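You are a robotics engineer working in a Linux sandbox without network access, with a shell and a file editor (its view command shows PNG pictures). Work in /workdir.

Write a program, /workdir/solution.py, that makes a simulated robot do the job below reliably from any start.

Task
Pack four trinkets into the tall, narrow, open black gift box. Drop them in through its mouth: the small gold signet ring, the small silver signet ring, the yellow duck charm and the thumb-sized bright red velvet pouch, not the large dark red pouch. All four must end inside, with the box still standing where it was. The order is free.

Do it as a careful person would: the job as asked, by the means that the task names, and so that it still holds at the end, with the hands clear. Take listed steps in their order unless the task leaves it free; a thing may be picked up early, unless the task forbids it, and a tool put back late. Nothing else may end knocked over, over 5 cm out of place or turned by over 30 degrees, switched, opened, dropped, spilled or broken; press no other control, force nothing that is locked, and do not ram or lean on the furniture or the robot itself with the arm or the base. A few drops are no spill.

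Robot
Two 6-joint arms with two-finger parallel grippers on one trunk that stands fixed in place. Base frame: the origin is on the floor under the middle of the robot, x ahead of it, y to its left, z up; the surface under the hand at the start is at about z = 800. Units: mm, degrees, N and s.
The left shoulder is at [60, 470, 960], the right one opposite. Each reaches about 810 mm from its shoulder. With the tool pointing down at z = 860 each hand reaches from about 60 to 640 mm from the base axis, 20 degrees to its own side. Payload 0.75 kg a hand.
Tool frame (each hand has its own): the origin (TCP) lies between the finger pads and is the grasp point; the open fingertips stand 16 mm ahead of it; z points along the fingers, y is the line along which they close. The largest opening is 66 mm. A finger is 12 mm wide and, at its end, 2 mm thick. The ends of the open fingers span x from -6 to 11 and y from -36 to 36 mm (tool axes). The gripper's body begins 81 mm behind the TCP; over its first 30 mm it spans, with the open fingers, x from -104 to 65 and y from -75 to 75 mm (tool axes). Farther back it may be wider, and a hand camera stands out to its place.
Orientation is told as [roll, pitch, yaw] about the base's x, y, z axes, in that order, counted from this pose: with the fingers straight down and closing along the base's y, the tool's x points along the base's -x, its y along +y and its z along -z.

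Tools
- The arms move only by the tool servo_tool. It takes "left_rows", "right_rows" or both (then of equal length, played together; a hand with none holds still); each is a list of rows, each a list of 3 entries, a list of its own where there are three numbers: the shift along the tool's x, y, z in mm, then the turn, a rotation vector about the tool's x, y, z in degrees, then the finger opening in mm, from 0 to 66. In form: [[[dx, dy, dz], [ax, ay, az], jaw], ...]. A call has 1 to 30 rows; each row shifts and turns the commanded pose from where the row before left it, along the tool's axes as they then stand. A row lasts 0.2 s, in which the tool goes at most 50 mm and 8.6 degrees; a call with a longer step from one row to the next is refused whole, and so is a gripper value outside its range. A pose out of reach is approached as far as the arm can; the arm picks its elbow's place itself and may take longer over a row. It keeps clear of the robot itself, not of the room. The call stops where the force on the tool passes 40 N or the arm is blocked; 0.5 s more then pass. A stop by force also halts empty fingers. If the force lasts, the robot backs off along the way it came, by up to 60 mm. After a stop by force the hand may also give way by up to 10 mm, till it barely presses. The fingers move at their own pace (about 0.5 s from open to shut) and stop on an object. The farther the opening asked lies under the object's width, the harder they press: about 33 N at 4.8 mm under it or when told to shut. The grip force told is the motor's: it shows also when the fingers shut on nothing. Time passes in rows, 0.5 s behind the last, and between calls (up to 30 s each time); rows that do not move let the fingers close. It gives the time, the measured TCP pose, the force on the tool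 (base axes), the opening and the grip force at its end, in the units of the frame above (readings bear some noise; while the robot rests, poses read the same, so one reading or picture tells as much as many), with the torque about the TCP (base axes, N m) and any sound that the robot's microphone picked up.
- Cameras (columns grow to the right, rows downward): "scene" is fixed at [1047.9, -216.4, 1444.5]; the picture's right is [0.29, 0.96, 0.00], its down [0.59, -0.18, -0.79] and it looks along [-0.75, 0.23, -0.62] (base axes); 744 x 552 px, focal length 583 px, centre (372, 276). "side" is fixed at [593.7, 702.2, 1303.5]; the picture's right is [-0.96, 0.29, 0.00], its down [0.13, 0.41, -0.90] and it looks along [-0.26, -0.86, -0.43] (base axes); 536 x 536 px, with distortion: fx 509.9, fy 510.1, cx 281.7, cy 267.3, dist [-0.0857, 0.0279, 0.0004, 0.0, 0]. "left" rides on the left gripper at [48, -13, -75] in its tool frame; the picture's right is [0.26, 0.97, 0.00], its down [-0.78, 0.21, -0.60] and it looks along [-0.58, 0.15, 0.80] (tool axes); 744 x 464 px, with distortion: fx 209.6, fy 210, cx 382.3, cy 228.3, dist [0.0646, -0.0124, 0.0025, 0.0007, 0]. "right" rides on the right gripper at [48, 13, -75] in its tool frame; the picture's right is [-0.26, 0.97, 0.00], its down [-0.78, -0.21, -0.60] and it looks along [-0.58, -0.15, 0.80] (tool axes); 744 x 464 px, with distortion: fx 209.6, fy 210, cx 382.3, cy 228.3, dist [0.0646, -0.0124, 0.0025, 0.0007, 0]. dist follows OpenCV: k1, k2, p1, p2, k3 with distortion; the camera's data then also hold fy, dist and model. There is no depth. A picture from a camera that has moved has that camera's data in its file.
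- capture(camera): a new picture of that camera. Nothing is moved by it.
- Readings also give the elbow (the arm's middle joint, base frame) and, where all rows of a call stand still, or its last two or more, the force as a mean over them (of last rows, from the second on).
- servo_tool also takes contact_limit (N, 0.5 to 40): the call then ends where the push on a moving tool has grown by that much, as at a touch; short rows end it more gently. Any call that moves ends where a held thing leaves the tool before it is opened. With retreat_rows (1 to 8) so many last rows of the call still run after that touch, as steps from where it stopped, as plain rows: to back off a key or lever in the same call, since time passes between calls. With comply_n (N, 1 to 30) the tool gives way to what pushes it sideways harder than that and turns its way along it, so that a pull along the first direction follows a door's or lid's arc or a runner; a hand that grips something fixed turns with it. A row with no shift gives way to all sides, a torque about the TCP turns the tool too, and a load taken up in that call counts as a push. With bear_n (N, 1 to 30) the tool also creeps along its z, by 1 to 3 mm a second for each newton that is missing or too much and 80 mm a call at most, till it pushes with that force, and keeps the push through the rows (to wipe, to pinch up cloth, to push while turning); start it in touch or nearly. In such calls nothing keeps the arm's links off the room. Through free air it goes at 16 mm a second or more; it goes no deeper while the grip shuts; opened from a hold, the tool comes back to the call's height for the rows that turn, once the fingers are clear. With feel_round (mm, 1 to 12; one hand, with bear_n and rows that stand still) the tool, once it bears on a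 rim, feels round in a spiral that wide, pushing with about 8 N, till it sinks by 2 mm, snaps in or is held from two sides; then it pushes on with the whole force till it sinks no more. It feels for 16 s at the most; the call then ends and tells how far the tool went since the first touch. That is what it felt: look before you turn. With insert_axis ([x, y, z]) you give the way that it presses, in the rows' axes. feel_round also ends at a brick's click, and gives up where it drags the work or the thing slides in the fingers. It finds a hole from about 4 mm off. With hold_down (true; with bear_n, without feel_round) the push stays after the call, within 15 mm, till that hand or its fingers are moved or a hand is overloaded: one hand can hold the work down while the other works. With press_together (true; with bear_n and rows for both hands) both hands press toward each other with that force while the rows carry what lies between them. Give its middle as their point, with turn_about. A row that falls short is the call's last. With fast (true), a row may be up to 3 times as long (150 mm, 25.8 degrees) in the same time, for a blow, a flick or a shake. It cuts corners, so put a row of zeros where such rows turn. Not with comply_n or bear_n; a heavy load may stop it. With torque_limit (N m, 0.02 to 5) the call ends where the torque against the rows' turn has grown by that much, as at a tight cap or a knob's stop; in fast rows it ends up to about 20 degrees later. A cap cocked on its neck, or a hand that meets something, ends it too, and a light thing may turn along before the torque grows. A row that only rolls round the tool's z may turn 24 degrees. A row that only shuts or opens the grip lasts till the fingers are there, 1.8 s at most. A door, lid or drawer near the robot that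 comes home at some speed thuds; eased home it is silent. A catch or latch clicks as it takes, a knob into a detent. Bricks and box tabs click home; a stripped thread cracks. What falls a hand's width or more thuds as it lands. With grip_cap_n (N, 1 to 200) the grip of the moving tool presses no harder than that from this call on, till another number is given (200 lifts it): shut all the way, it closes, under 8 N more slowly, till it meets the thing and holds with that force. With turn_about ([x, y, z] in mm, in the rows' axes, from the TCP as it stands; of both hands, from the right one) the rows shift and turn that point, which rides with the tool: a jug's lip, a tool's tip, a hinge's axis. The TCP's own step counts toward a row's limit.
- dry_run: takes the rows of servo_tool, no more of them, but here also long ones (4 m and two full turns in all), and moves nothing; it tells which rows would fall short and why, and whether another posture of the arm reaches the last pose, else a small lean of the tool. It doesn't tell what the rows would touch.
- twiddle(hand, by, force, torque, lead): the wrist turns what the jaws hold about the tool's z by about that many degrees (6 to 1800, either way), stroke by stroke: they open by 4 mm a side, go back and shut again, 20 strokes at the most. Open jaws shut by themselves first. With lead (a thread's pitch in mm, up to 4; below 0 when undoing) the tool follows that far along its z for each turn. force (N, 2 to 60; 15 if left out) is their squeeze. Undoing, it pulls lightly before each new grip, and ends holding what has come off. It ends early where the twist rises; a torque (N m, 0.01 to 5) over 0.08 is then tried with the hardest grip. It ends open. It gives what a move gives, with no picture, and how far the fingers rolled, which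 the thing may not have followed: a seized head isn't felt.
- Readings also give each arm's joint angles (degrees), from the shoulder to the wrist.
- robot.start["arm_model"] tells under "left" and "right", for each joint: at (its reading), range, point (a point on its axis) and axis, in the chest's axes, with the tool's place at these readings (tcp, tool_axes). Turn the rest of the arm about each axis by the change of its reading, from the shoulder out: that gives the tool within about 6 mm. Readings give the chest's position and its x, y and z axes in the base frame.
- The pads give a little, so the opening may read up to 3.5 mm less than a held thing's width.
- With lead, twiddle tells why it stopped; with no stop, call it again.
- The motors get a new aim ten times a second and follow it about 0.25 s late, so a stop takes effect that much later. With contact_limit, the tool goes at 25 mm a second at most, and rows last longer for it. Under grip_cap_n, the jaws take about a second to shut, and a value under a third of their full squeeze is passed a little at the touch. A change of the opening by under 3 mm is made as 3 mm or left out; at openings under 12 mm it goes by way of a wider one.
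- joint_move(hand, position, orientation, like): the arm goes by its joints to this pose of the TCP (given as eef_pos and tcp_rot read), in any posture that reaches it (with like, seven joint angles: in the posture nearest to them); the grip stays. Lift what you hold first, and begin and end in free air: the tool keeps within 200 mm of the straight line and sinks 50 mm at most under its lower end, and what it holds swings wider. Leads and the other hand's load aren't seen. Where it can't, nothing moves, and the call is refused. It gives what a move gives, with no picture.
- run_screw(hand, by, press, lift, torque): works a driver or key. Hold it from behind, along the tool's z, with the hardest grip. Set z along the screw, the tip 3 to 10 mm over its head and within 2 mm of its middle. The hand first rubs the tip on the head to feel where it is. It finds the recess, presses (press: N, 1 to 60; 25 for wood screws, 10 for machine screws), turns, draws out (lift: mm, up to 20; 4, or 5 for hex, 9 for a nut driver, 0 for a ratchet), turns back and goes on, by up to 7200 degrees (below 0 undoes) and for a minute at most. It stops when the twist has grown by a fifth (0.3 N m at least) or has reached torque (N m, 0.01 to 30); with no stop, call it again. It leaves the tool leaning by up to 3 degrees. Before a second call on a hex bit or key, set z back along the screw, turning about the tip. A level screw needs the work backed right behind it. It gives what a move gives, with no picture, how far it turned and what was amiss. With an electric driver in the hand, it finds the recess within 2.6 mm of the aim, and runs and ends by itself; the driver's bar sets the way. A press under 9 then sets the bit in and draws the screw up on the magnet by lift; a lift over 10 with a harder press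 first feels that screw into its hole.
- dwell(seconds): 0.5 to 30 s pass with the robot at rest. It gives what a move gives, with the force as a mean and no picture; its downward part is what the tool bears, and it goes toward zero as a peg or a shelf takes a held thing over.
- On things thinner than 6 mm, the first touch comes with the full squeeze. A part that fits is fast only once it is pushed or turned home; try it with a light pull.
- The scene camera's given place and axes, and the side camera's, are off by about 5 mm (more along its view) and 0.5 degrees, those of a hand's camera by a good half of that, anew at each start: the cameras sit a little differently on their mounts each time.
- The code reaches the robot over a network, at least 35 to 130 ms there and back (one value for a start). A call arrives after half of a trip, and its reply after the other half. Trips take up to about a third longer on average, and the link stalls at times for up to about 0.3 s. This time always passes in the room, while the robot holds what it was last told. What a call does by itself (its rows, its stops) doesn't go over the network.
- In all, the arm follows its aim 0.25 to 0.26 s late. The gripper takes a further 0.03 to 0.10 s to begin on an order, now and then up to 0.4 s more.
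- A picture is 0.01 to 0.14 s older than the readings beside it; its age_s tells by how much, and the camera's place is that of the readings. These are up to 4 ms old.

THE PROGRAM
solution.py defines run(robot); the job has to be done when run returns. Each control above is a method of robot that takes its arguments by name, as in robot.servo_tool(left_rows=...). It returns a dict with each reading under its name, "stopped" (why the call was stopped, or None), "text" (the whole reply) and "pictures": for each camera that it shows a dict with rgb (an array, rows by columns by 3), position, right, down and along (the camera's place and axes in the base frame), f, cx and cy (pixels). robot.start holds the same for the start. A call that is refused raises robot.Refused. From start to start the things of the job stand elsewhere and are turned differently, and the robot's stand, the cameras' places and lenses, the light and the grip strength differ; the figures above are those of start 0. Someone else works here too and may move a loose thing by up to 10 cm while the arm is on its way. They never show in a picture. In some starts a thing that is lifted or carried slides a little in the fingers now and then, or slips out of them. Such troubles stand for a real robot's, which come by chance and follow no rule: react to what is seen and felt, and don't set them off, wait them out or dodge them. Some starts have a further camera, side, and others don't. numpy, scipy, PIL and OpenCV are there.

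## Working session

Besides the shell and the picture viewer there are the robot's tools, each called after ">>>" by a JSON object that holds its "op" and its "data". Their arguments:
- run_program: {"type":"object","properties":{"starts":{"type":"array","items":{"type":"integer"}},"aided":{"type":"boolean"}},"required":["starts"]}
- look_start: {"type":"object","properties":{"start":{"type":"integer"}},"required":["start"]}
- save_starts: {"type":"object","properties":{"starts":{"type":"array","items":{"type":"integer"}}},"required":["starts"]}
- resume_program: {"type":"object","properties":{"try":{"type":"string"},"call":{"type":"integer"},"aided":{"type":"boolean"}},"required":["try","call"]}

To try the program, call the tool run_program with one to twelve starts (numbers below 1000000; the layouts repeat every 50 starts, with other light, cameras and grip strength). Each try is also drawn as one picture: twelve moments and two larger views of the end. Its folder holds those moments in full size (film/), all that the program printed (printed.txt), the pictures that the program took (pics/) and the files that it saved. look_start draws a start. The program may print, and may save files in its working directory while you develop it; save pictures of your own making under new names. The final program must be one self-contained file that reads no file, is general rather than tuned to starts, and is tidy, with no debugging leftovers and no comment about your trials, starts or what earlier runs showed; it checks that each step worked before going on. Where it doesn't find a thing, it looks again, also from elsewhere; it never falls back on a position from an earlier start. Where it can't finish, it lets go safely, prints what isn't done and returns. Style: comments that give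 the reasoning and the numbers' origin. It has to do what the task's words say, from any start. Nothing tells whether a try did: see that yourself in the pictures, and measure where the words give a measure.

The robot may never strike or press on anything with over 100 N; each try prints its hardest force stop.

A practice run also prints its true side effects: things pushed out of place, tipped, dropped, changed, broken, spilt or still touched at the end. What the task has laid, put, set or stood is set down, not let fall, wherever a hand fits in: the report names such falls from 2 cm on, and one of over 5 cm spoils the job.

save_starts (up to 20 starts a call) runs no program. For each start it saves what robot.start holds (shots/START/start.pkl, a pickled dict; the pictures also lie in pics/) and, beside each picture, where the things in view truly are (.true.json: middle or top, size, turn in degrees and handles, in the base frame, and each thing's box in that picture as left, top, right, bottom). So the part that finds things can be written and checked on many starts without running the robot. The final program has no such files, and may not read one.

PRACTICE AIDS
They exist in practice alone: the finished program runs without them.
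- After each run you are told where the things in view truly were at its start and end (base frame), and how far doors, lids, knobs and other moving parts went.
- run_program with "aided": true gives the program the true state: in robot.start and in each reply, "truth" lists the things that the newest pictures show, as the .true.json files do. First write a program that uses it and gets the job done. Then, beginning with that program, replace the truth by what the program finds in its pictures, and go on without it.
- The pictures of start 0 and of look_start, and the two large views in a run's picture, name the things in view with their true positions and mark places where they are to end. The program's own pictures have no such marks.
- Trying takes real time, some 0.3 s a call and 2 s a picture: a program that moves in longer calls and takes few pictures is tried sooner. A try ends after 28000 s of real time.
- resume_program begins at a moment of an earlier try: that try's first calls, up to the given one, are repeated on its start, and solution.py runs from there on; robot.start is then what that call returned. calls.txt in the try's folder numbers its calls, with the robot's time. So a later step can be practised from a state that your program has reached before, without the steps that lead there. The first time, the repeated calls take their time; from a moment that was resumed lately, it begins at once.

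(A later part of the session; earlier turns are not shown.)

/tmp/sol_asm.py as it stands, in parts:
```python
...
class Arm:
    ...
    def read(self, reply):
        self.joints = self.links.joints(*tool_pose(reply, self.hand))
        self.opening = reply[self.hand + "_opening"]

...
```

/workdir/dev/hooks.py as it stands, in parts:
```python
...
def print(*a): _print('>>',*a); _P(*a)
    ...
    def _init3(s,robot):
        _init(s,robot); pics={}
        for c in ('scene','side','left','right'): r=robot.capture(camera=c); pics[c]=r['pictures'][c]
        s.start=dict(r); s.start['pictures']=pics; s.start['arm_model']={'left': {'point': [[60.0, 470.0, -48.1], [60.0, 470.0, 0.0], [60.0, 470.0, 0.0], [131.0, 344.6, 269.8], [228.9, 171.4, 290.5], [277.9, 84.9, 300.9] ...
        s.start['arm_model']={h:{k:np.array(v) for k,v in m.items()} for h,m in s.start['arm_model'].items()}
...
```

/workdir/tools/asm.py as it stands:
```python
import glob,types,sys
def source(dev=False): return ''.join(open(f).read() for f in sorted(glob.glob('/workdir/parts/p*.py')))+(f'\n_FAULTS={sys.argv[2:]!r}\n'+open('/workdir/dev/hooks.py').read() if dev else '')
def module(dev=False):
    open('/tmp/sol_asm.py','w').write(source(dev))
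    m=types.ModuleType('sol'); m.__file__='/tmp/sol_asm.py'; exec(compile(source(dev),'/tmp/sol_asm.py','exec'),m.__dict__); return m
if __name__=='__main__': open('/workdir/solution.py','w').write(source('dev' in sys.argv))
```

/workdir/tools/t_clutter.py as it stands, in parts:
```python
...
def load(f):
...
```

```bash
cd /workdir; cat parts/p6_world.py
```

```text
# ---------------------------------------------------------------- what is where

class Thing:
    """state is 'lost', 'lying', 'held' or 'packed'; seen_in is the last view that showed it."""

    def __init__(self, name, kind):
        self.name, self.own_kind, self.on_edge = name, kind, False
        self.state, self.seen_in = "lost", None
        # Of its last sighting.
        self.merit, self.stretch = 0.0, np.zeros(3)
        # The cameras that have seen it clearly at its present place.
        self.witnesses = set()
        # Where it was last known to be, and whether it last left the fingers over the box.
        self.left_at, self.over_mouth = None, False
        self.tries = 0
        # While it is held: by which arm, with what axes it was gripped, and its place in tool axes.
        self.arm = self.gripped = self.load = None

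    @property
    def kind(self):
        """What it is sought and gripped as."""
        return "hoop" if self.on_edge else self.own_kind


def finger_edges(opening, side):
    """Points on the fingertips' outline as the hand camera sees it, their edges' run, a point within."""
    edges = (([7.2, 0, 16], [-2, 0, 16]), ([-2, 0, 16], [-9.4, 1.9, -6]), ([7.2, 3.4, 16], [13.5, 7.2, -6]))
    rows = [np.array([np.add(begin, part * np.subtract(end, begin)) for part in (share, share + 0.01)]
                     + [[2.5, 4, 6]]) for begin, end in edges for share in (0.2, 0.4, 0.6, 0.8)]
    return (np.array(rows) + [0, opening / 2, 0]).transpose(1, 0, 2) * [1, side, 1]


class World:
    """Follows the things through all pictures, and calibrates arms and cameras on them."""

    # Chi-square beyond which a sighting is not the thing at its known place: about 4.5 sigma.
    GATE = 22.0
    # A thing may be moved by 100 mm; the rest is for the cameras' errors.
    ROAM = 135.0

    def __init__(self, robot):
        self.robot, self.belief = robot, Belief()
        self.arms = {hand: Arm(robot, hand, self.belief) for hand in HANDS}
        pictures = robot.start["pictures"]
        self.fixed = [camera for camera in pictures if camera not in HANDS]
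        self.lenses = {camera: Lens(picture) for camera, picture in pictures.items()}
        # Per camera its pose as told and its newest view; and places that proved to hold a look-alike.
        self.mounts, self.latest, self.phantoms = {}, {}, []
        # A fixed camera is off by about 5 mm, more along its view, and 0.5 degrees; a hand's by half that.
        for camera, picture in pictures.items():
            place, axes = camera_pose(picture)
            if camera in HANDS:
                tcp, tool = tool_pose(robot.start, camera)
                self.mounts[camera] = (place - tcp) @ tool, tool.T @ axes
                self.belief.reset(camera + " camera", 0, [3, 3, 5, 0.4, 0.4, 0.4])
            else:
                self.mounts[camera] = place, axes
                self.belief.reset(camera + " camera", 0, [6, 6, 10, 0.6, 0.6, 0.6])
        self.box = Thing("box", "box")
        self.trinkets = [Thing("first ring", "ring"), Thing("second ring", "ring"),
                         Thing("duck", "duck"), Thing("pouch", "pouch")]

    def spot(self, thing):
        return self.belief[thing.name][:3]

    def adopt(self, thing, spot):
        """Takes a thing to lie about there, whatever was known of it before."""
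        self.belief.reset(thing.name, np.r_[spot, 0][:4], VAGUE[thing.kind])
        thing.state, thing.witnesses = "lying", set()

    def lose(self, thing, near):
        thing.state, thing.left_at, thing.on_edge = "lost", np.array(near), False

    def aim(self, view):
        """Gives a view its camera's pose as now believed."""
        error, (place, axes) = self.belief[view.camera + " camera"], self.mounts[view.camera]
        view.place, view.axes = place + axes @ error[:3], axes @ turn(error[3:])
        if view.camera in HANDS:
            view.tcp, view.tool = self.arms[view.camera].pose(view.joints)
            view.place, view.axes = view.tcp + view.tool @ view.place, view.tool @ view.axes
        return view

    def look(self, camera, picture=None):
        """Takes a picture and learns from all that it shows."""
        picture = picture or self.robot.capture(camera=camera)["pictures"][camera]
        view = View(camera, self.lenses[camera], picture["rgb"])
        if camera in HANDS:
            arm, (place, axes), (offset, tilt) = self.arms[camera], camera_pose(picture), self.mounts[camera]
            view.joints = arm.links.joints(place - axes @ tilt.T @ offset, axes @ tilt.T)
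            if camera in self.latest:
                # The joints' errors change a little with the posture.
                moved = np.linalg.norm(view.joints - self.latest[camera].joints)
                self.belief.loosen(camera, np.r_[np.full(6, 0.02 + 0.025 * np.sqrt(moved)), np.zeros(5)])
            self.mask_hand(self.aim(view), arm)
        self.aim(view).sort_colours()
        # The unmistakable colours come first: they set the camera's pose right for the rest.
        for kind in ("pouch", "duck", "box", "ring", "hoop"):
            self.follow(view, [thing for thing in [self.box] + self.trinkets
                               if thing.kind == kind and thing.state != "held"])
        self.latest[camera] = view
        return view

    def fit_finger(self, view, opening, side):
        """A fingertip's outline shows how the camera sits on the hand."""
        tip = finger_edges(opening, side)
        # The mount's error of up to 10 mm is 20 pixels at the fingertips.
        found, normals, pixels = view.dark_edges(*view.hand_pixel(tip), 3, 20)

        def misfit():
            return ((self.aim(view).hand_pixel(tip[0]) - pixels) * normals).sum(1)[found] / 1.2

        # Against a dark background an edge goes missing, and the rest would mislead.
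        if found.reshape(3, 4).sum(1).min() >= 3:
            self.belief.fuse([view.camera + " camera"], misfit, self.GATE)
        self.aim(view)

    def mask_hand(self, view, arm):
        """Hides the fingers and what they hold; empty ones first serve to fit the mount."""
        if arm.jaw == 0:
            view.hide(view.hand_pixel([2.6, 0, 8] + 24 * np.r_[np.eye(3), -np.eye(3)]), 12)
        else:
            view.sort_colours()
            for side in (-1, 1):
                self.fit_finger(view, arm.opening, side)
        for side in (-1, 1):
            sections = finger_outline(arm.opening, side)
            for front, back in zip(sections, sections[1:]):
                view.hide(view.hand_pixel(np.linspace(front, back, 6)), 6)

    def follow(self, view, things):
        """Matches a view's sightings with the things of one kind."""
        if not things:
            return
        sightings = [s for s in self.sightings(view, things[0].kind) if s.merit > 0.1
                     and all(kind != things[0].kind or apart(s.spot, spot) > 30 for kind, spot in self.phantoms)]
        # First the known places, the nearest and clearest pairs ahead; what is left may be a find.
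        pairs = [(apart(s.spot, self.spot(thing)) - 30 * s.merit, thing, s)
                 for thing in things if thing.state == "lying" for s in sightings]
        for mismatch, thing, sighting in sorted(pairs, key=lambda pair: pair[0]):
            if mismatch < 40 and thing.seen_in is not view and sighting in sightings:
                if self.fuse(view, thing, sighting):
                    sightings.remove(sighting)
        for thing in sorted(things, key=lambda thing: thing.state == "packed"):
            others = [other for other in things if other is not thing]
            free = [s for s in sightings
                    if s.merit > SURE[thing.kind] and self.may_be_at(view, thing, others, s.spot)]
            if free:
                best = max(free, key=lambda s: s.merit)
                sightings.remove(best)
                self.adopt(thing, best.spot)
                self.fuse(view, thing, best)

    def may_be_at(self, view, thing, others, spot):
        """Whether a sighting that fits no known place can be this thing, found or moved."""
        lying = [other for other in others if other.state == "lying"]
        if thing.seen_in is view or any(apart(spot, self.spot(other)) < 20 for other in lying):
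            return False
        # From afar or at under 20 degrees to the bench, size and place are too vague to go by.
        if view.scale(spot[:3]) < 0.5 or unit(view.place - spot[:3])[2] < 0.34:
            return False
        if thing.state == "lying":
            return apart(spot, self.spot(thing)) < self.ROAM and self.looks_bare(view, thing)
        if thing.state == "packed":
            # It may have missed the mouth, if no other of its kind can be what lies there.
            return apart(spot, self.spot(self.box)) < self.ROAM and all(other.seen_in is view for other in lying)
        # Other small things could pass for a hoop, so it has to be within a bounce of where the ring was lost.
        return not thing.on_edge or apart(spot, thing.left_at) < 200

    def sightings(self, view, kind):
        """All of a kind in a view. The box is sought widely only where it doesn't fit its known place."""
        if kind == "ring":
            return view.rings([self.spot(thing) for thing in self.trinkets
                               if thing.kind == kind and thing.state == "lying"])
        if kind != "box":
            return view.blobs(kind)
        if self.box.state == "lost":
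            return view.boxes(np.mean(ZONE, axis=1), np.ptp(ZONE, axis=1) / 2, range(0, 90, 9))
        known = self.belief["box"]
        boxes = [box for box in [view.box_at(known)] if box and box.merit > 0.2]
        if not boxes or boxes[0].merit < 0.5:
            boxes += [box for box in view.boxes(known, [self.ROAM] * 2, known[3] + np.arange(-45, 45, 9))
                      if box.merit > 0.4]
        return boxes

    def fuse(self, view, thing, sighting):
        """Corrects thing, camera and arm by a sighting, if it fits; tells whether it did."""
        def misfit():
            points = placed(thing.kind, self.belief[thing.name], sighting.points)
            return ((self.aim(view).pixel(points) - sighting.pixels) * sighting.normals).sum(1) / sighting.noise

        names = [thing.name, view.camera + " camera"] + [view.camera] * (view.camera in HANDS)
        fits = self.belief.fuse(names, misfit, self.GATE)
        self.aim(view)
        if fits:
            thing.seen_in, thing.merit, thing.stretch = view, sighting.merit, sighting.stretch
            if sighting.merit > SURE[thing.kind]:
                thing.witnesses.add(view.camera)
        return fits

    def looks_bare(self, view, thing):
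        """Whether the view shows the bench, and clearly enough, where the thing should be."""
        spot = self.spot(thing)
        if thing.kind == "box":
            points = placed("box", self.belief["box"], BOX_FRAME * (BOX_SIZE - 4) + BOX_SIZE * UP)
            return view.share(view.bench & ~view.dark & ~view.hidden, view.pixel(points)).mean() > 0.1
        if view.scale(spot) < 0.55:
            return False
        if thing.kind == "ring":
            bare, crossed, _, _ = view.band(spot, RING_RADIUS)
            lit = view.share(view.bench, view.pixel(spot + RING_RADIUS * SPOKES)) > 0.5
            return (bare & lit).sum() > 15 and crossed.sum() < 7
        if thing.kind == "hoop":
            # Its middle is a hole, so the bench has to be unmarked a little farther out.
            unmarked = view.bench & ~view.hidden & ~view.marked["hoop"]
            return view.share(unmarked, view.pixel(spot + 8 * SPOKES)).mean() > 0.95
        return view.share(view.bench & ~view.hidden, view.pixel(spot + 4 * SPOKES)).mean() > 0.7

    def touched_bench(self, arm):
        """Fingertips on the bench give the hand's height to about 1 mm."""
        self.belief.fuse([arm.hand], lambda: np.array([lowest_tip(*arm.pose()) - TABLE]), self.GATE)

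    def front_edge(self):
        """The x at which the bench's lit top ends, going from its middle toward the robot."""
        view, xs = self.latest[self.fixed[0]], np.arange(450.0, 0.0, -5.0)
        grid = np.stack(np.meshgrid(xs, np.arange(-200.0, 201.0, 10.0), TABLE, indexing="ij"), -1)[:, :, 0]
        return xs[np.argmin(view.share(view.bench & (view.grey > 0.45), view.pixel(grid)).mean(1) > 0.25)]

    def clutter(self, centre, views):
        """A function that tells how far points are from any room near centre not seen to be empty.

        Room is empty where some view sees the bench through it.
        """
        # 6 mm cells, as far out as the hand's body and as high as the box and the jars.
        step = 6.0
        corner = np.array([centre[0] - 186, centre[1] - 186, TABLE + 9])
        cells = corner + step * np.moveaxis(np.mgrid[:63, :63, :13], 0, -1)
        empty = np.zeros(cells.shape[:3], bool)
        for view in views:
            self.aim(view)
            clear = cv2.morphologyEx(np.uint8(view.bench), cv2.MORPH_CLOSE, disc(3 * view.scale(centre)))
            empty |= view.share((clear > 0) & ~view.hidden, view.pixel(cells)) > 0.5
        # The thing itself is no obstacle, nor is the air at the front edge, which has the floor behind it.
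        empty |= np.linalg.norm((cells - centre)[..., :2], axis=-1) < 24
        empty |= cells[..., 0] < self.front_edge() + 60
        # A thing reaches down to the bench, or is at least 18 mm wide, like the lid over a jar's
        # clear glass, and then takes the room below it too. The rest are chance gaps between the views.
        wide = ndimage.binary_opening(~empty, np.ones((3, 3, 1)))
        full = np.logical_and.accumulate(~empty, axis=2)
        full |= np.logical_or.accumulate(wide[..., ::-1], axis=2)[..., ::-1]
        distance = ndimage.distance_transform_edt(~np.pad(full, ((0, 0), (0, 0), (0, 6))), step)
        return lambda points: ndimage.map_coordinates(distance, (points - corner).T / step, order=1, cval=50).T
```

```bash
cd /workdir; cat parts/p8_job.py
```

```text
# ---------------------------------------------------------------- the job

class Job:
    """Finds, picks and drops one trinket after another, and tries again where a step fails."""

    # Per trinket: far more than a move, a slip and a hand-over together take.
    TRIES = 10

    def __init__(self, robot):
        self.robot, self.world = robot, World(robot)
        self.arms = list(self.world.arms.values())
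        for camera in self.world.fixed + list(HANDS):
            self.world.look(camera, robot.start["pictures"][camera])

    @property
    def box(self):
        return self.world.belief["box"]

    def other(self, arm):
        return next(each for each in self.arms if each is not arm)

    def open_work(self):
        """The trinkets still worth a try; none once the search for the box has been given up."""
        return [thing for thing in self.world.trinkets
                if thing.state != "packed" and max(thing.tries, self.world.box.tries) < self.TRIES]

    def pack(self):
        """The whole job. Every round ends with both hands at a safe height."""
        self.attempt(self.overview)
        while self.open_work():
            # What is in a hand comes first, what is lost last.
            thing = min(self.open_work(), key=lambda each: (each.state != "held", each.state == "lost", each.tries))
            thing.tries += 1
            # One failure may be chance; after the second, the hand comes at it in another way.
            if not self.attempt(self.deliver, thing) and thing.tries > 1:
                for arm in self.arms:
                    arm.shunned += [] if arm.parked else [arm.pose()[1]]
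            if thing.state == "held":
                self.attempt(self.check_hold, thing)
            for arm in self.arms:
                self.attempt(self.rise, arm)
            if thing.state == "held" and thing not in self.open_work():
                # What can't be packed goes back to where it was picked up.
                self.attempt(self.set_down, thing, thing.left_at, thing.gripped)
                self.attempt(self.rise, thing.arm)
            if not self.open_work():
                # This clears the hands away, and would show anything that has missed the mouth.
                self.attempt(self.overview)

    def attempt(self, step, *arguments):
        """Runs a step and tells whether it worked. A ValueError is a fit that broke down on a picture."""
        try:
            step(*arguments)
        except (Setback, self.robot.Refused, ValueError) as setback:
            print(f"Setback: {setback}")
            return False
        return True

    def overview(self):
        """Takes both arms out of the way and looks with every camera."""
        # The arm that is farther to its own side goes first, to make room for the other.
        for arm in sorted(self.arms, key=lambda arm: -arm.pose()[0][1] * arm.side):
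            arm.park()
        for camera in self.world.fixed + list(HANDS):
            self.world.look(camera)

    def rise(self, arm):
        """Back up the way in, to the height at which the hand passes over everything near."""
        place, axes = arm.pose()
        missing = TABLE + HOVER - lowest_tip(place, axes)
        if missing > 25:
            arm.go(place + way_out(axes) * missing, axes, 15)
        if not arm.holds():
            arm.jaw = 66.0

    def tour(self, thing):
        """Looks for a lost thing from afar, then with a hand camera over one place after another."""
        world = self.world
        self.overview()
        # A hand camera makes out a ring up to about 150 mm from the place it looks at, so these overlap.
        places = [np.array([x, y, TABLE]) for x in (290, 450, 600) for y in (-280, -95, 95, 280)]
        if thing.left_at is not None:
            places = sorted(places + [thing.left_at], key=lambda place: apart(place, thing.left_at))
        for place in places:
            if thing.state != "lost":
                return
            arm = min(self.arms, key=lambda arm: apart(arm.links.shoulder, place))
            pose = plan_view(arm, place)
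            if pose:
                self.other(arm).park()
                arm.go(*pose)
                world.look(arm.hand)

    def search(self, thing):
        """Finds a lost thing, or settles what has become of it."""
        self.tour(thing)
        if thing.state == "lost" and thing.kind == "ring" and thing.left_at is not None:
            # A ring that has fallen may have come to stand on its edge.
            thing.on_edge = True
            try:
                self.tour(thing)
            finally:
                thing.on_edge = thing.state != "lost"
        if thing.state != "lost":
            return
        if thing.over_mouth:
            print(f"The {thing.name} left the fingers over the box and is not on the bench, so it counts as inside.")
            thing.state = "packed"
            return
        # What was ruled out from near gets another chance; a search in vain counts as several tries.
        self.world.phantoms.clear()
        thing.tries += 3
        raise Setback(f"the {thing.name} is nowhere to be seen")

    def deliver(self, thing):
        """Takes a thing from its present state as far toward the box as one arm can."""
        for wanted in (self.world.box, thing):
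            if wanted.state == "lost":
                self.search(wanted)
        if thing.state == "lying":
            self.pick(thing)
        if thing.state == "held":
            self.rise(thing.arm)
            self.check_hold(thing)
            self.other(thing.arm).park()
            direct, relayed = self.ways_to_box(thing.arm, thing.load, thing.gripped)
            halfway = self.relay_spot(thing) if relayed < direct else None
            if halfway:
                self.set_down(thing, *halfway)
            else:
                self.drop(thing)

    def ways_to_box(self, arm, load, gripped):
        """The costs of the drop by this arm, and by way of the bench and the other arm."""
        return (plan_drop(arm, self.box, load, gripped)[0],
                plan_drop(self.other(arm), self.box, load, gripped)[0] + RELAY_COST)

    def choose(self, thing):
        """(arm, grip axes) of the easiest way to bring the thing into the box."""
        spot = self.world.spot(thing)
        clutter = self.world.clutter(spot, self.world.latest.values())
        ways = []
        for arm in self.arms:
            cost, axes = plan_grip(arm, thing.kind, spot, self.box, clutter)
            if axes is not None:
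                load = (spot - grip_place(thing.kind, spot, axes)) @ axes
                ways.append((cost + min(self.ways_to_box(arm, load, axes)), arm, axes))
        if not ways:
            self.world.lose(thing, spot)
            raise Setback(f"no arm can grip the {thing.name} where it lies")
        return min(ways, key=lambda way: way[0])[1:]

    def descend(self, arm, target, axes, stations, check):
        """Down a line, target(height), with check(height) at each station (height, leeway).

        It goes on from a station only with the hand within leeway mm of the line.
        """
        for height, leeway in stations:
            for again in range(4):
                if again:
                    # Small corrections make the joints stick and jump; a run-up moves them smoothly.
                    arm.go(target(height + 30), axes, 10)
                arm.ease(target(height), axes)
                check(height)
                place = arm.pose()[0]
                above = place[2] - target(0)[2]
                if apart(place, target(above)) < leeway and above < height + 2 * leeway:
                    break
            else:
                raise Setback(f"the {arm.hand} hand does not get in line")

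    def pick(self, thing):
        """Ends with the thing in the fingers, still on the bench."""
        world, kind = self.world, thing.kind
        arm, axes = self.choose(thing)
        views, spot, merits = list(world.latest.values()), world.spot(thing), [0.0]

        def target(height):
            return grip_place(kind, world.spot(thing), axes, height)

        def check(height):
            views.append(world.look(arm.hand))
            # The nearer the camera, the less a better view can shift the place.
            if apart(world.spot(thing), spot) > 10 + height / 4:
                raise Setback(f"the {thing.name} has been moved")
            if thing.seen_in is views[-1]:
                merits.append(thing.merit)
            elif height < HOVER and world.looks_bare(views[-1], thing):
                world.lose(thing, spot)
                raise Setback(f"the {thing.name} is gone from its place")
            # The hand goes no lower over a look-alike, which might be as tall as a jar.
            if height < HOVER and max(merits) < 0.7 * SURE[kind] and len(thing.witnesses) < 2:
                world.lose(thing, spot)
                world.phantoms.append((kind, spot))
                raise Setback(f"from near, that is not the {thing.name}")

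        self.other(arm).park()
        arm.jaw = JAW[kind]
        arm.go(target(HOVER), axes)
        check(HOVER)
        spot, stretch = world.spot(thing), thing.stretch
        clutter = world.clutter(spot, views)
        # What has toppled is best gripped across its length.
        _, axes = plan_grip(arm, kind, spot, self.box, clutter, lambda axes: (stretch @ axes[:, 1] / 8) ** 2)
        if axes is None:
            raise Setback(f"no room to grip the {thing.name}")
        arm.jaw = opening = crowding(kind, spot, axes, self.box, clutter)[1]
        arm.go(target(HOVER - 20), axes)
        self.descend(arm, target, axes, ((100, 6), (50, 4)), check)
        for last in (False, False, True):
            self.descend(arm, target, axes, ((14, 2.5),), check)
            # A ring's band is only 4 mm high, so the fingertips go right down on the bench.
            self.sink(arm, target, axes, -10 if thing.own_kind == "ring" else 0)
            check(0)
            # Shutting centres the thing between the fingers, but not across their 9 mm width.
            if last or abs((arm.pose()[0] - target(0)) @ np.cross(axes[:, 1], UP)) < 3:
                break
            arm.go(target(25), axes, 10)
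        arm.set_jaw(0)
        if not arm.holds():
            arm.set_jaw(opening)
            raise Setback(f"the fingers missed the {thing.name}")
        place, turned = arm.pose()
        thing.state, thing.arm, thing.gripped, thing.left_at = "held", arm, axes, world.spot(thing)
        thing.on_edge = False
        # Shutting has pushed it to the middle between the fingers.
        thing.load = (thing.left_at - place) @ turned * [1, 0, 1]

    def sink(self, arm, target, axes, deepest):
        """Down to the height deepest in steps of 2.5 mm, or till the fingertips rest on the bench.

        They do when they stay 3 mm behind, a push of 2 to 5 N; where the bench is not
        expected yet it takes 6 mm, since a sticking joint lags too.
        """
        arm.go(target(8), axes, 5)
        tip = lowest_tip(*arm.pose())
        for height in np.arange(5.0, deepest - 1, -2.5):
            arm.go(target(height), axes, 5, learn=False)
            before, tip = tip, lowest_tip(*arm.pose())
            lag = tip - lowest_tip(target(height), axes)
            if before - tip < 1 and lag > np.clip(tip - TABLE + 1, 3, 6):
                self.world.touched_bench(arm)
                return

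    def check_hold(self, thing):
        """A thing that slips out over the box or its edge may well have fallen in."""
        if not thing.arm.holds():
            place = thing.arm.pose()[0]
            self.world.lose(thing, place)
            thing.over_mouth = apart(place, self.box) < 70 and place[2] > TABLE + BOX_HEIGHT
            raise Setback(f"the {thing.name} slipped out of the fingers")

    def drop(self, thing):
        """Lowers the load into the box's mouth, lets go and rises again."""
        world, arm = self.world, thing.arm
        _, axes = plan_drop(arm, self.box, thing.load, thing.gripped)
        if axes is None:
            raise Setback("the box is out of reach")
        box, views = self.box, []

        def target(height):
            return drop_place(self.box, thing.load, axes, height)

        def check(height):
            self.check_hold(thing)
            views.append(world.look(arm.hand))
            if apart(self.box, box) > 25:
                raise Setback("the box has been moved")
            if world.box.seen_in is not views[-1] and height < OVER_RIM:
                if world.looks_bare(views[-1], world.box) or not any(world.box.seen_in is view for view in views):
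                    world.lose(world.box, box[:3])
                    raise Setback("the box is not under the hand")

        arm.go(target(OVER_RIM), axes, 20)
        check(OVER_RIM)
        # The tips go 2 mm into the mouth; a leaning finger would meet the rim, so it stays higher.
        self.descend(arm, target, axes, ((25, 4), (8 * abs(axes[2, 0]) - 2, 4)), check)
        # 5 mm a side frees the load and keeps the fingers off the rim of the 56 mm mouth.
        arm.set_jaw(arm.opening + 10)
        thing.state, thing.over_mouth, arm.shunned = "packed", True, []
        arm.go(target(OVER_RIM), axes, 12)
        world.look(arm.hand)

    def relay_spot(self, thing):
        """(spot, axes) to stand the thing about upright on bare bench for the other arm; or None."""
        world, arm = self.world, thing.arm
        # Midway between the shoulders and about 600 mm from each, both hands reach with ease.
        middle = np.array([420.0, 0.0, thing.left_at[2]])
        clutter, edge = world.clutter(middle, world.latest.values()), world.front_edge()
        spots = [middle + [x, y, 0] for x in range(-140, 141, 20) for y in range(-140, 141, 20)
                 if middle[0] + x > edge + 70]
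        neighbours = [world.spot(each) for each in [world.box] + world.trinkets if each.state == "lying"]
        spots = [spot for spot in spots if all(apart(spot, near) > 100 for near in neighbours)
                 and clutter(spot[None] * [1, 1, 0] + (TABLE + 10) * UP)[0] > 45]
        for spot in sorted(spots, key=lambda spot: apart(spot, middle))[:40]:
            cost, axes = plan_grip(arm, thing.kind, spot, self.box, clutter,
                                   lambda axes: 100 * np.sum((axes[2] - thing.gripped[2]) ** 2))
            if cost + plan_grip(self.other(arm), thing.kind, spot, self.box, clutter)[0] < RELAY_COST:
                return spot, axes
        return None

    def set_down(self, thing, spot, axes):
        """Lowers the load to the bench before the fingers open."""
        arm = thing.arm

        def target(height):
            return grip_place(thing.kind, spot, axes, height)

        arm.go(target(HOVER), axes, 20)
        for height in (100, 50, 14):
            self.check_hold(thing)
            self.world.look(arm.hand)
            arm.ease(target(height), axes)
        self.sink(arm, target, axes, -2.5)
        arm.set_jaw(JAW[thing.kind])
        self.world.adopt(thing, spot)
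        thing.over_mouth = False


def run(robot):
    job = Job(robot)
    job.pack()
    missing = [thing.name for thing in job.world.trinkets if thing.state != "packed"]
    print("Not in the box: " + ", ".join(missing) if missing else "All four trinkets are in the box.")
```

```bash
cd /workdir; python3 - <<'E'
import re
s=open('dev/hooks.py').read()
s=s.replace("s.start=dict(r); s.start['pictures']=pics;","s.start={'chest position':[0.2,-0.1,959.9],'chest axes':np.eye(3).tolist(),**robot.start,**r}; _P(sorted(s.start)); s.start['pictures']=pics;")
open('dev/hooks.py','w').write(s)
import pickle
st,log,ev=pickle.load(open('runs/020_start276/log.pkl','rb'))
print({k:v for k,v in st.items() if k.startswith('chest')})
print(sorted(st))
print(log[142][0], sorted(log[142][2]))
print(log[141][0], sorted(log[141][2]))
print(log[140][0], sorted(log[140][2]))
E
sed -n 135,148p runs/020_start276/calls.txt | cut -c1-150; python3 tools/asm.py dev edge
```

```text
{'chest position': [0.0, 0.2, 959.9], 'chest axes': [[1.0, -0.0002, 0.0], [0.0002, 1.0, 0.0], [0.0, 0.0, 1.0]]}
['arm_model', 'chest axes', 'chest position', 'clock', 'left_eef_pos', 'left_elbow', 'left_ft_torque', 'left_gripper_force', 'left_joint angles', 'left_opening', 'left_tcp_rot', 'left_wrist_force', 'pictures', 'right_eef_pos', 'right_elbow', 'right_ft_torque', 'right_gripper_force', 'right_joint angles', 'right_opening', 'right_tcp_rot', 'right_wrist_force', 'stopped', 'text', 'truth']
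capture ['pictures', 'stopped', 'taken', 'text', 'truth']
servo_tool ['chest axes', 'chest position', 'clock', 'left_eef_pos', 'left_elbow', 'left_ft_torque', 'left_gripper_force', 'left_joint angles', 'left_mean force', 'left_opening', 'left_tcp_rot', 'left_wrist_force', 'pictures', "right joints allow a turn about the tool's z of", 'right_eef_pos', 'right_elbow', 'right_ft_torque', 'right_gripper_force', 'right_joint angles', 'right_mean force', 'right_opening', 'right_tcp_rot', 'right_wrist_force', 'stopped', 'text', 'truth']
servo_tool ['chest axes', 'chest position', 'clock', 'left_eef_pos', 'left_elbow', 'left_ft_torque', 'left_gripper_force', 'left_joint angles', 'left_mean force', 'left_opening', 'left_tcp_rot', 'left_wrist_force', 'pictures', "right joints allow a turn about the tool's z of", 'right_eef_pos', 'right_elbow', 'right_ft_torque', 'right_gripper_force', 'right_joint angles', 'right_mean force', 'right_opening', 'right_tcp_rot', 'right_wrist_force', 'stopped', 'text', 'truth']
135 231.4 s servo_tool
136 231.5 s capture
137 233.5 s servo_tool
138 235.1 s servo_tool
139 236.7 s servo_tool
140 236.8 s capture
141 239.4 s servo_tool
142 242.0 s servo_tool
143 242.1 s capture
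144 248.5 s servo_tool
145 249.4 s joint_move
146 252.6 s servo_tool
147 252.7 s capture
148 254.8 s servo_tool
```

>>> {"op": "resume_program", "data": {"try": "020_start276", "call": 142, "aided": true}}

```text
start 276: the program ran to its end; ended at 415 s after 114 calls; force stops 0; side effects: none; picture: runs/023_start276/film.png
truly, at the start (base frame, mm): signet ring middle [359.0, 181.0, 803.0], turned -67.0 degrees; tall gift box middle [434.0, 0.0, 838.0], turned 57.0 degrees; signet ring middle [445.0, -262.0, 803.0], turned 115.0 degrees; duck charm middle [534.0, 87.0, 817.0], turned 33.0 degrees; velvet bead pouch middle [641.0, -83.0, 818.0], turned -64.0 degrees; red jar lid middle [565.0, 290.0, 867.0], turned -90.0 degrees; wide shallow drawer middle [443.0, 11.0, 698.0], slid to 0.0 (shut 0.0, open 360.0); red bead jar middle [565.0, 290.0, 835.0], turned -90.0 degrees; tall gift box lid middle [630.0, 0.0, 808.0], turned -90.0 degrees; blue jar lid middle [565.0, 365.0, 867.0], turned -90.0 degrees
truly, at the end (base frame, mm): tall gift box middle [434.0, 0.0, 838.0], turned 57.0 degrees; velvet bead pouch middle [421.0, -10.0, 834.0], turned -43.0 degrees; blue jar lid middle [565.0, 365.0, 867.0], turned -90.0 degrees; red jar lid middle [565.0, 290.0, 867.0], turned -90.0 degrees; white jar lid middle [565.0, 440.0, 867.0], turned -90.0 degrees; big satin scrunchie middle [350.0, -550.0, 815.0], turned -90.0 degrees; blue bead jar middle [565.0, 365.0, 835.0], turned -90.0 degrees; red bead jar middle [565.0, 290.0, 835.0], turned -90.0 degrees; white bead jar middle [565.0, 440.0, 835.0], turned -90.0 degrees; index card middle [565.0, -470.0, 801.0], turned -90.0 degrees; wing earring card middle [399.0, 604.0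, 801.0], turned -90.0 degrees; bangle middle [570.0, 530.0, 803.0], turned -90.0 degrees; spray bottle trigger middle [753.0, 285.0, 1025.0], turned to -0.0 degrees (shut 0.0, open 20.0); small satin scrunchie middle [350.0, -680.0, 814.0], turned -90.0 degrees; resin pendant middle [680.0, 345.0, 803.0], turned 0.0 degrees; resin pendant middle [680.0, 290.0, 803.0], turned 0.0 degrees
truly, parts that move: wide shallow drawer slides from 0 (shut) to 360 (open) mm: 0 at the start, 0 to 0 on the way, 0 at the end; spray bottle trigger turns from 0 (shut) to 20 (open) degrees: -0 at the start, -0 to -0 on the way, -0 at the end; embosser lever turns from 0 (shut) to 45 (open) degrees: -0 at the start, -0 to -0 on the way, -0 at the end; tare key slides from 0 (shut) to 2 (open) mm: -0 at the start, -0 to -0 on the way, -0 at the end; counter plus key slides from 0 (shut) to 2 (open) mm: -0 at the start, -0 to -0 on the way, -0 at the end; counter zero key slides from 0 (shut) to 2 (open) mm: -0 at the start, -0 to -0 on the way, -0 at the end
['arm_model', 'chest axes', 'chest position', 'clock', 'left_eef_pos', 'left_elbow', 'left_ft_torque', 'left_gripper_force', 'left_joint angles', 'left_mean force', 'left_opening', 'left_tcp_rot', 'left_wrist_force', 'pictures', "right joints allow a turn about the tool's z of", 'right_eef_pos', 'right_elbow', 'right_ft_torque', 'right_gripper_force', 'right_joint angles', 'right_mean force', 'right_opening', 'right_tcp_rot', 'right_wrist_force', 'stopped', 'taken', 'text', 'truth']
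Setback: from near, that is not the second ring
All four trinkets are in the box.
```

```bash
cd /workdir; cut -c1-210 runs/023_start276/trace.txt
```

```text
 look   0 scene 0.4s  box[427.4   1.2]e6.8
 look   0 side  0.2s  box[434.   -0.3]e0.3
 look   0 left  0.2s 
 look   0 right 0.2s  box[433.   -1.9]e2.1 first[358.1 188.3]e10.5
 go     1 left  to [ 330.  330. 1080.] err [-0.3  0.5 -3.9] tip 258.8 q [-26.  -8.  97.  -2.  77.  10.] sag [-0. -0. -0.  0.  0. -0.] F [-2. -0.  0.] op 65.9
 go     3 right to [ 330. -330. 1080.] err [-5.2 -5.5  9.9] tip 272.5 q [ 24. -12.  98.   5.  76. -12.] sag [ 2.1  2.7 -0.8 -2.4  0.3  2.3] F [7. 5. 4.] op 65.9
 look   5 scene 0.2s  box[432.9  -2.2]e2.5
 look   6 side  0.2s  box[433.2  -2.6]e2.8
 look   7 left  0.3s 
 look   8 right 0.2s 
 look   9 scene 0.3s  box[433.2  -2.6]e2.7
 look  10 side  0.2s  box[433.3  -2.7]e2.8
 look  11 left  0.2s 
 look  12 right 0.2s 
 go    13 left  to [365.5 177.6 960. ] err [-0.8  0.  -7.6] tip 135.5 q [-44.  20.  88.   0.  62.  -0.] sag [ 0.1 -1.3 -0.5 -0.3  0.1  0.1] F [-11.  11.  -2.] op 65.9
 look  14 left  0.4s  box[432.9  -1.8]e2.1
 go    15 left  to [291.8  92.  960. ] err [0.3 0.6 1.1] tip 144.1 q [-58.  23.  83.  -2.  65.  -1.] sag [-0.2 -1.2 -0.3  0.2 -0.3 -0.1] F [-7. 15. -5.] op 65.9
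 look  16 left  0.3s  box[435.1  -2.2]e2.5
 go    17 left  to [452.5  92.6 960. ] err [-0.3 -0.9 -2.6] tip 140.5 q [-43.  44.  51.  -3.  76.   0.] sag [ 0.  -1.5 -0.3 -0.  -0.2 -0.1] F [-18.  17.  -5.] op 65.9
 look  18 left  0.3s  box[435.1  -1.7]e2.0
 go    19 left  to [292.7 277.8 960. ] err [-0.3 -0.8  5.1] tip 148.0 q [-38.  -3. 114.  -3.  59.   1.] sag [ 0.1 -0.5 -0.4  0.  -0.  -0.2] F [ 10. -10.   2.] op 65.9
 look  20 left  0.3s  box[435.   -1.3]e1.6 second[365.4 185.7]e9.4
 plan_grip left ring cost 0.0 yaw -40 lean -1 0.2s
 plan_drop left cost 0.7 yaw -50 lean 19
 plan_drop right cost 0.7 yaw 50 lean 19
 plan_grip right ring cost 4.0 yaw 65 lean 43 0.2s
 plan_drop right cost 0.8 yaw 50 lean 23
 plan_drop left cost 0.8 yaw -50 lean 23
 go    21 left  to [368.6 183.1 966. ] err [ 1.1  2.2 -6. ] tip 144.0 q [-41.  26.  78.  -3.  78.  -2.] sag [-0.1 -1.2 -0.5 -0.1  0.  -0.2] F [-12.  12.  -4.] op 42.2
 look  22 left  0.3s 
 plan_grip left ring cost 0.0 yaw -40 lean -1 0.2s
 go    23 left  to [368.4 183.2 946. ] err [ 0.6 -2.3 -0.3] tip 129.8 q [-42.  27.  80.  -4.  74.  -2.] sag [-0.  -1.5 -0.2  0.1  0.1 -0. ] F [-1.  2.  4.] op 42.2
 go    24 left  to [368.6 182.2 929.4] err [-0.9 -0.2  1. ] tip 114.4 q [-42.  28.  82.  -4.  72.  -2.] sag [-0.  -1.3 -0.3  0.1  0.1 -0.1] F [ 2. -1.  6.] op 42.2
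 go    25 left  to [368.1 183.  920.4] err [-0.5 -0.7  0.5] tip 104.8 q [-42.  28.  83.  -4.  70.  -2.] sag [-0.  -1.3 -0.1  0.1 -0.1 -0.1] F [ 2. -1.  6.] op 42.2
 go    26 left  to [368.2 183.4 916. ] err [-1.5 -0.8 -0.7] tip 99.3 q [-42.  28.  84.  -4.  69.  -2.] sag [ 0.  -1.3 -0.3  0.1  0.  -0. ] F [ 2. -2.  5.] op 42.2
 look  27 left  0.3s  second[366.1 185.3]e9.5
>> Setback: from near, that is not the second ring
 go    28 left  to [364.6 179.9 966. ] err [-0.5  0.5  0.4] tip 150.4 q [-42.  25.  79.  -3.  78.  -2.] sag [ 0.1 -1.1 -0.6 -0.1  0.1  0.2] F [ 2.  0. -9.] op 42.2
 go    29 left  to [ 330.  330. 1080.] err [-1.7  1.   5.7] tip 268.3 q [-24. -10.  97.  -6.  77.  12.] sag [ 0.1 -0.1 -0.5 -0.1  0.1  0.1] F [12. -5.  8.] op 65.9
 look  31 scene 0.2s  box[435.   -1.2]e1.6
 look  32 side  0.2s  box[435.   -1.2]e1.6
 look  33 left  0.2s 
 look  34 right 0.2s 
 go    35 left  to [367.9 183.4 960. ] err [-0.  -3.1 -9.3] tip 133.8 q [-41.  21.  89.  -3.  62.   1.] sag [ 0.1 -1.3 -0.4  0.1  0.3  0.2] F [-12.  10.  -2.] op 65.9
 look  36 left  0.3s  box[435.1  -1.3]e1.7
 go    37 left  to [291.8  92.  960. ] err [ 0.4  2.8 -1.1] tip 142.0 q [-56.  23.  84.  -4.  64.   3.] sag [-0.1 -1.1 -0.8  0.1  0.3 -0.3] F [-8. 14. -3.] op 65.9
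 look  38 left  0.3s  box[435.3  -1.4]e1.8
 go    39 left  to [292.7 277.8 960. ] err [ 0.9 -2.1  5.6] tip 148.6 q [-38.  -3. 114.  -4.  59.   2.] sag [ 0.1 -0.5 -0.4  0.1  0.2 -0.2] F [ 8. -7.  1.] op 65.9
 look  40 left  0.4s  box[435.3  -1.2]e1.8
 go    41 left  to [452.5  92.6 960. ] err [-0.5  1.4 -9.3] tip 133.8 q [-42.  44.  52.  -4.  76.   2.] sag [ 0.  -1.5 -0.2  0.  -0.4  0.1] F [-18.  17.  -4.] op 65.9
 look  42 left  0.3s  box[435.   -1.1]e1.5
 go    43 left  to [453.1 278.5 960. ] err [ 1.5 -0.9  2.5] tip 145.5 q [-24.  22.  85.  -4.  63.   2.] sag [ 0.  -1.3 -0.   0.1 -0.1 -0. ] F [17. -9.  1.] op 65.9
 look  44 left  0.3s  box[435.   -1.1]e1.5
 go    45 left  to [570.3 115.7 960. ] err [-1.4  1.  -4.1] tip 138.3 q [-33.  51.  43.  -4.  62.   2.] sag [ 0.  -1.3 -0.8  0.1  0.2  0. ] F [-18.  12.  -2.] op 65.9
 look  46 left  0.2s 
 go    47 left  to [590.7 283.3 960. ] err [ 0.4  0.3 -1.8] tip 140.9 q [-18.  44.  51.  -4.  70.   2.] sag [ 0.  -1.7 -0.4 -0.  -0.2 -0.1] F [26. -9.  1.] op 65.9
 look  48 left  0.3s 
 go    49 left  to [ 330.  330. 1080.] err [-1.8  0.8  6.8] tip 269.5 q [-24. -10.  97.  -6.  77.  11.] sag [ 0.  -0.5 -0.3  0.  -0.1  0.2] F [12. -5.  6.] op 65.9
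 go    51 right to [291.8 -92.  960. ] err [  0.2   1.2 -11.1] tip 132.0 q [59. 25. 83.  0. 63. -0.] sag [ 0.  -1.3 -0.4  0.1  0.2 -0. ] F [ -7. -14.  -1.] op 65.9
 look  52 right 0.3s  box[435.2  -1. ]e1.6
 go    53 right to [452.5 -92.6 960. ] err [-0.7 -2.3 -1.1] tip 142.0 q [44. 43. 52.  0. 75. -0.] sag [ 0.1 -1.4 -0.4  0.  -0.4  0. ] F [-17. -15.  -5.] op 65.9
 look  54 right 0.4s  box[435.2  -0.9]e1.5
 go    55 right to [ 570.3 -115.6  960. ] err [-0.   0.2 -1.2] tip 141.3 q [35. 50. 43.  0. 60. -0.] sag [ 0.  -1.2 -1.1  0.1  0.4 -0.2] F [-21. -14.  -3.] op 65.9
 look  56 right 0.2s 
 go    57 right to [ 292.7 -277.8  960. ] err [2.4 1.1 8.9] tip 151.8 q [ 40.  -4. 113.  -0.  58.  -0.] sag [ 0.  -0.1 -0.5  0.2  0.2 -0.2] F [12.  8.  2.] op 65.9
 look  58 right 0.3s  box[435.3  -0.9]e1.6
 go    59 right to [ 453.1 -278.5  960. ] err [-1.4 -0.6 -7.9] tip 135.2 q [26. 23. 85. -0. 62. -0.] sag [-0.1 -1.  -0.7  0.2  0.1 -0.2] F [-15.  -8.  -3.] op 65.9
 look  60 right 0.3s 
 go    61 right to [ 590.7 -283.3  960. ] err [ 0.1 -1.9 -3.8] tip 138.9 q [19. 44. 52.  0. 68. -0.] sag [ 0.1 -1.4 -0.8  0.   0.   0. ] F [-23.  -7.  -5.] op 65.9
 look  62 right 0.2s 
 go    63 right to [ 330. -330. 1080.] err [-2.6 -0.7  8.5] tip 271.2 q [ 26. -10.  97.   3.  77. -10.] sag [ 0.1 -0.3 -0.2 -0.2 -0.6  0. ] F [12.  6.  7.] op 65.9
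 look  65 scene 0.3s  box[435.2  -1. ]e1.5
 look  66 side  0.2s  box[435.2  -1. ]e1.5 second[363.3 182.9]
 look  67 left  0.2s  second[364.  183.6]
 look  68 right 0.2s 
 plan_grip left hoop cost 0.2 yaw -90 lean -1 0.2s
 plan_drop left cost 1.2 yaw -70 lean 19
 plan_drop right cost 0.7 yaw 50 lean 19
 plan_grip right hoop cost 3.9 yaw 65 lean 43 0.2s
 plan_drop right cost 0.8 yaw 50 lean 23
 plan_drop left cost 1.1 yaw -80 lean 23
 go    69 left  to [363.9 179.5 966. ] err [ 1.3 -0.6 -9.4] tip 140.6 q [-42.  26.  79.  -3.  77.  47.] sag [-0.1 -1.2 -0.5 -0.   0.2  0.3] F [-13.  12.  -3.] op 50.0
 look  70 left  0.3s  box[435.2  -0.8]e1.5 second[364.8 184.4]
 plan_grip left hoop cost 0.3 yaw 15 lean -1 0.2s
 go    71 left  to [368.6 185.4 946. ] err [-0.7 -0.6 -4.7] tip 125.3 q [-41.  27.  82.  -5.  73. -54.] sag [-0.  -1.4 -0.5  0.2  0.2 -0.3] F [ 0. -1.  4.] op 50.0
 go    72 left  to [368.1 185.1 927.4] err [ 0.6 -0.5  1.7] tip 113.1 q [-41.  27.  84.  -5.  70. -55.] sag [-0.1 -1.3 -0.3  0.1  0.2 -0. ] F [ 2. -1.  7.] op 50.0
 go    73 left  to [368.5 185.1 920. ] err [-0.1  0.4  0.2] tip 104.2 q [-41.  28.  85.  -5.  69. -55.] sag [-0.1 -1.2 -0.5  0.2  0.2  0. ] F [-1.  0.  4.] op 50.0
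 go    74 left  to [368.4 185.3 916. ] err [ 0.1 -0.1  0.9] tip 100.9 q [-41.  28.  85.  -5.  68. -55.] sag [-0.1 -1.2 -0.3  0.1  0.   0. ] F [ 2. -2.  6.] op 50.0
 look  75 left  0.3s  second[365.3 184.9]
 go    76 left  to [368.2 185.3 888.8] err [ 0.2 -0.2 -1.1] tip 71.7 q [-40.  30.  87.  -5.  64. -55.] sag [-0.2 -1.4 -0.2  0.2 -0.  -0.1] F [ 0. -1.  6.] op 50.0
 go    77 left  to [368.4 185.5 872.6] err [-0.4  0.1  0.4] tip 56.9 q [-40.  31.  89.  -5.  61. -55.] sag [-0.2 -1.2 -0.4  0.3  0.1 -0.2] F [ 2. -2.  6.] op 50.0
 go    78 left  to [368.4 185.7 866. ] err [-0.2 -0.3  0.2] tip 50.2 q [-40.  32.  89.  -5.  60. -55.] sag [-0.2 -1.1 -0.5  0.3  0.3 -0.2] F [ 2. -2.  6.] op 50.0
 look  79 left  0.3s  second[365.4 185.1]
 go    80 left  to [368.2 185.6 846.3] err [-0.4 -0.1 -0.1] tip 30.1 q [-40.  34.  90.  -5.  57. -54.] sag [-0.2 -1.2 -0.5  0.3  0.2 -0.4] F [ 2. -2.  6.] op 50.0
 go    81 left  to [368.1 185.7 834.9] err [ 0.1  0.2 -1.1] tip 17.8 q [-40.  35.  91.  -5.  55. -55.] sag [-0.1 -1.2 -0.6 -0.   0.5 -0.2] F [ 4. -2.  5.] op 50.0
 go    82 left  to [368.2 185.9 830. ] err [-0.8  0.8  0.1] tip 14.1 q [-40.  36.  91.  -5.  55. -55.] sag [-0.1 -1.3 -0.4 -0.2 -0.1 -0. ] F [-3.  4.  4.] op 50.0
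 look  83 left  0.3s 
 go    84 left  to [368.2 185.8 824. ] err [ 0.7 -1.5  0.3] tip 8.3 q [-40.  37.  91.  -5.  53. -54.] sag [-0.1 -1.4 -0.2  0.2 -0.1 -0.3] F [ 2. -1.  6.] op 50.0
 go    85 left  to [368.2 185.8 821. ] err [1.  0.1 0.8] tip 5.8 q [-40.  37.  92.  -5.  52. -55.] sag [-0.1 -1.4 -0.2  0.2 -0.1 -0.3] F [ 2. -2.  6.] op 50.0
 go    86 left  to [368.1 185.8 818.5] err [0.1 1.1 1. ] tip 3.5 q [-40.  37.  92.  -5.  52. -55.] sag [-0.1 -1.4 -0.2  0.2 -0.1 -0.3] F [0. 1. 5.] op 50.0
 go    87 left  to [368.1 185.8 816. ] err [-0.   1.3  2.2] tip 2.2 q [-40.  37.  92.  -5.  52. -55.] sag [-0.1 -1.4 -0.2  0.2 -0.1 -0.3] F [-4.  4.  9.] op 50.3
 go    88 left  to [368.1 185.8 813.5] err [0.1 1.2 4.6] tip 2.1 q [-40.  37.  92.  -5.  52. -55.] sag [-0.1 -1.4 -0.2  0.2 -0.1 -0.3] F [-5.  4. 14.] op 50.7
 look  89 left  0.3s 
 jaw   90 left 0.0 -> 4.8 14.2 at [369.9 188.9 816.2] t 383.6
 go    91 left  to [370.5 188.9 966. ] err [-0.5  0.8  0.4] tip 150.4 q [-40.  24.  80.  -4.  77. -55.] sag [-0.  -1.1 -0.5 -0.2  0.2  0.1] F [ 1.  0. -9.] op 4.8
 plan_drop left cost 1.2 yaw -75 lean 23
 plan_drop right cost 0.7 yaw 50 lean 19
 plan_drop left cost 1.2 yaw -75 lean 23
 go    92 left  to [435.7  -2.1 957.5] err [-0.3 -1.2 -3.1] tip 136.9 q [-47.  50.  44. -15.  66.  31.] sag [ 0.  -1.4 -0.6 -0.   0.5  0.2] F [-18.  19.  -5.] op 4.8
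 look  93 left  0.2s  box[435.3  -1.1]e1.7
 go    94 left  to [436.2  -2.4 935.1] err [-0.1  0.5  1.2] tip 118.8 q [-47.  50.  47. -15.  63.  32.] sag [ 0.  -1.3 -0.6 -0.1  0.3 -0. ] F [ 3. -3.  6.] op 4.8
 go    95 left  to [435.7  -2.1 923.2] err [-0.7 -0.3 -1.4] tip 104.3 q [-47.  51.  49. -16.  61.  33.] sag [-0.  -1.4 -0.6  0.2  0.2 -0.5] F [ 3. -3.  6.] op 4.8
 go    96 left  to [435.5  -2.2 917.5] err [ 0.1 -0.2  1.6] tip 101.6 q [-47.  51.  49. -15.  61.  33.] sag [-0.  -1.5 -0.1 -0.  -0.2 -0.1] F [ 3. -2.  6.] op 4.8
 look  97 left  0.2s  box[435.1  -1. ]e1.5
 go    98 left  to [435.5  -2.2 905. ] err [-0.2 -0.2 -0.4] tip 87.1 q [-47.  51.  51. -16.  58.  33.] sag [ 0.  -1.7  0.1 -0.2 -0.5  0.1] F [ 2. -2.  7.] op 4.8
 go    99 left  to [435.4  -2.2 896.9] err [-0.6 -0.4 -0.3] tip 79.1 q [-47.  51.  53. -16.  56.  34.] sag [ 0.  -1.5 -0.3  0.1  0.  -0. ] F [ 3. -3.  7.] op 4.8
 go   100 left  to [435.4  -2.1 893.7] err [-1.2  0.5 -1.6] tip 74.5 q [-47.  51.  53. -16.  56.  34.] sag [ 0.  -1.2 -1.   0.1  0.6 -0.2] F [-2.  3.  4.] op 4.8
 look 101 left  0.3s  box[435.1  -1. ]e1.5
 jaw  102 left 14.8 -> 14.8 0.1 at [433.6  -1.6 891.2] t 405.2
 go   103 left  to [435.4  -2.1 957.5] err [ 1.   0.9 -1.9] tip 138.1 q [-47.  50.  44. -15.  68.  31.] sag [-0.1 -1.8 -0.1 -0.2 -0.4  0.1] F [ 5. -5. -7.] op 14.8
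 look 104 left  0.3s  box[435.1  -1. ]e1.5
 go   105 left  to [ 330.  330. 1080.] err [-4.   0.5  6.6] tip 269.2 q [-25. -11.  98.  -6.  77.  11.] sag [ 0.3 -0.2 -0.5 -0.4 -0.1  0.4] F [12. -7.  5.] op 65.5
 look 107 scene 0.2s  box[435.1  -1.1]e1.5
 look 108 side  0.2s  box[435.1  -1.1]e1.5
 look 109 left  0.3s 
 look 110 right 0.2s 
>> All four trinkets are in the box.
```

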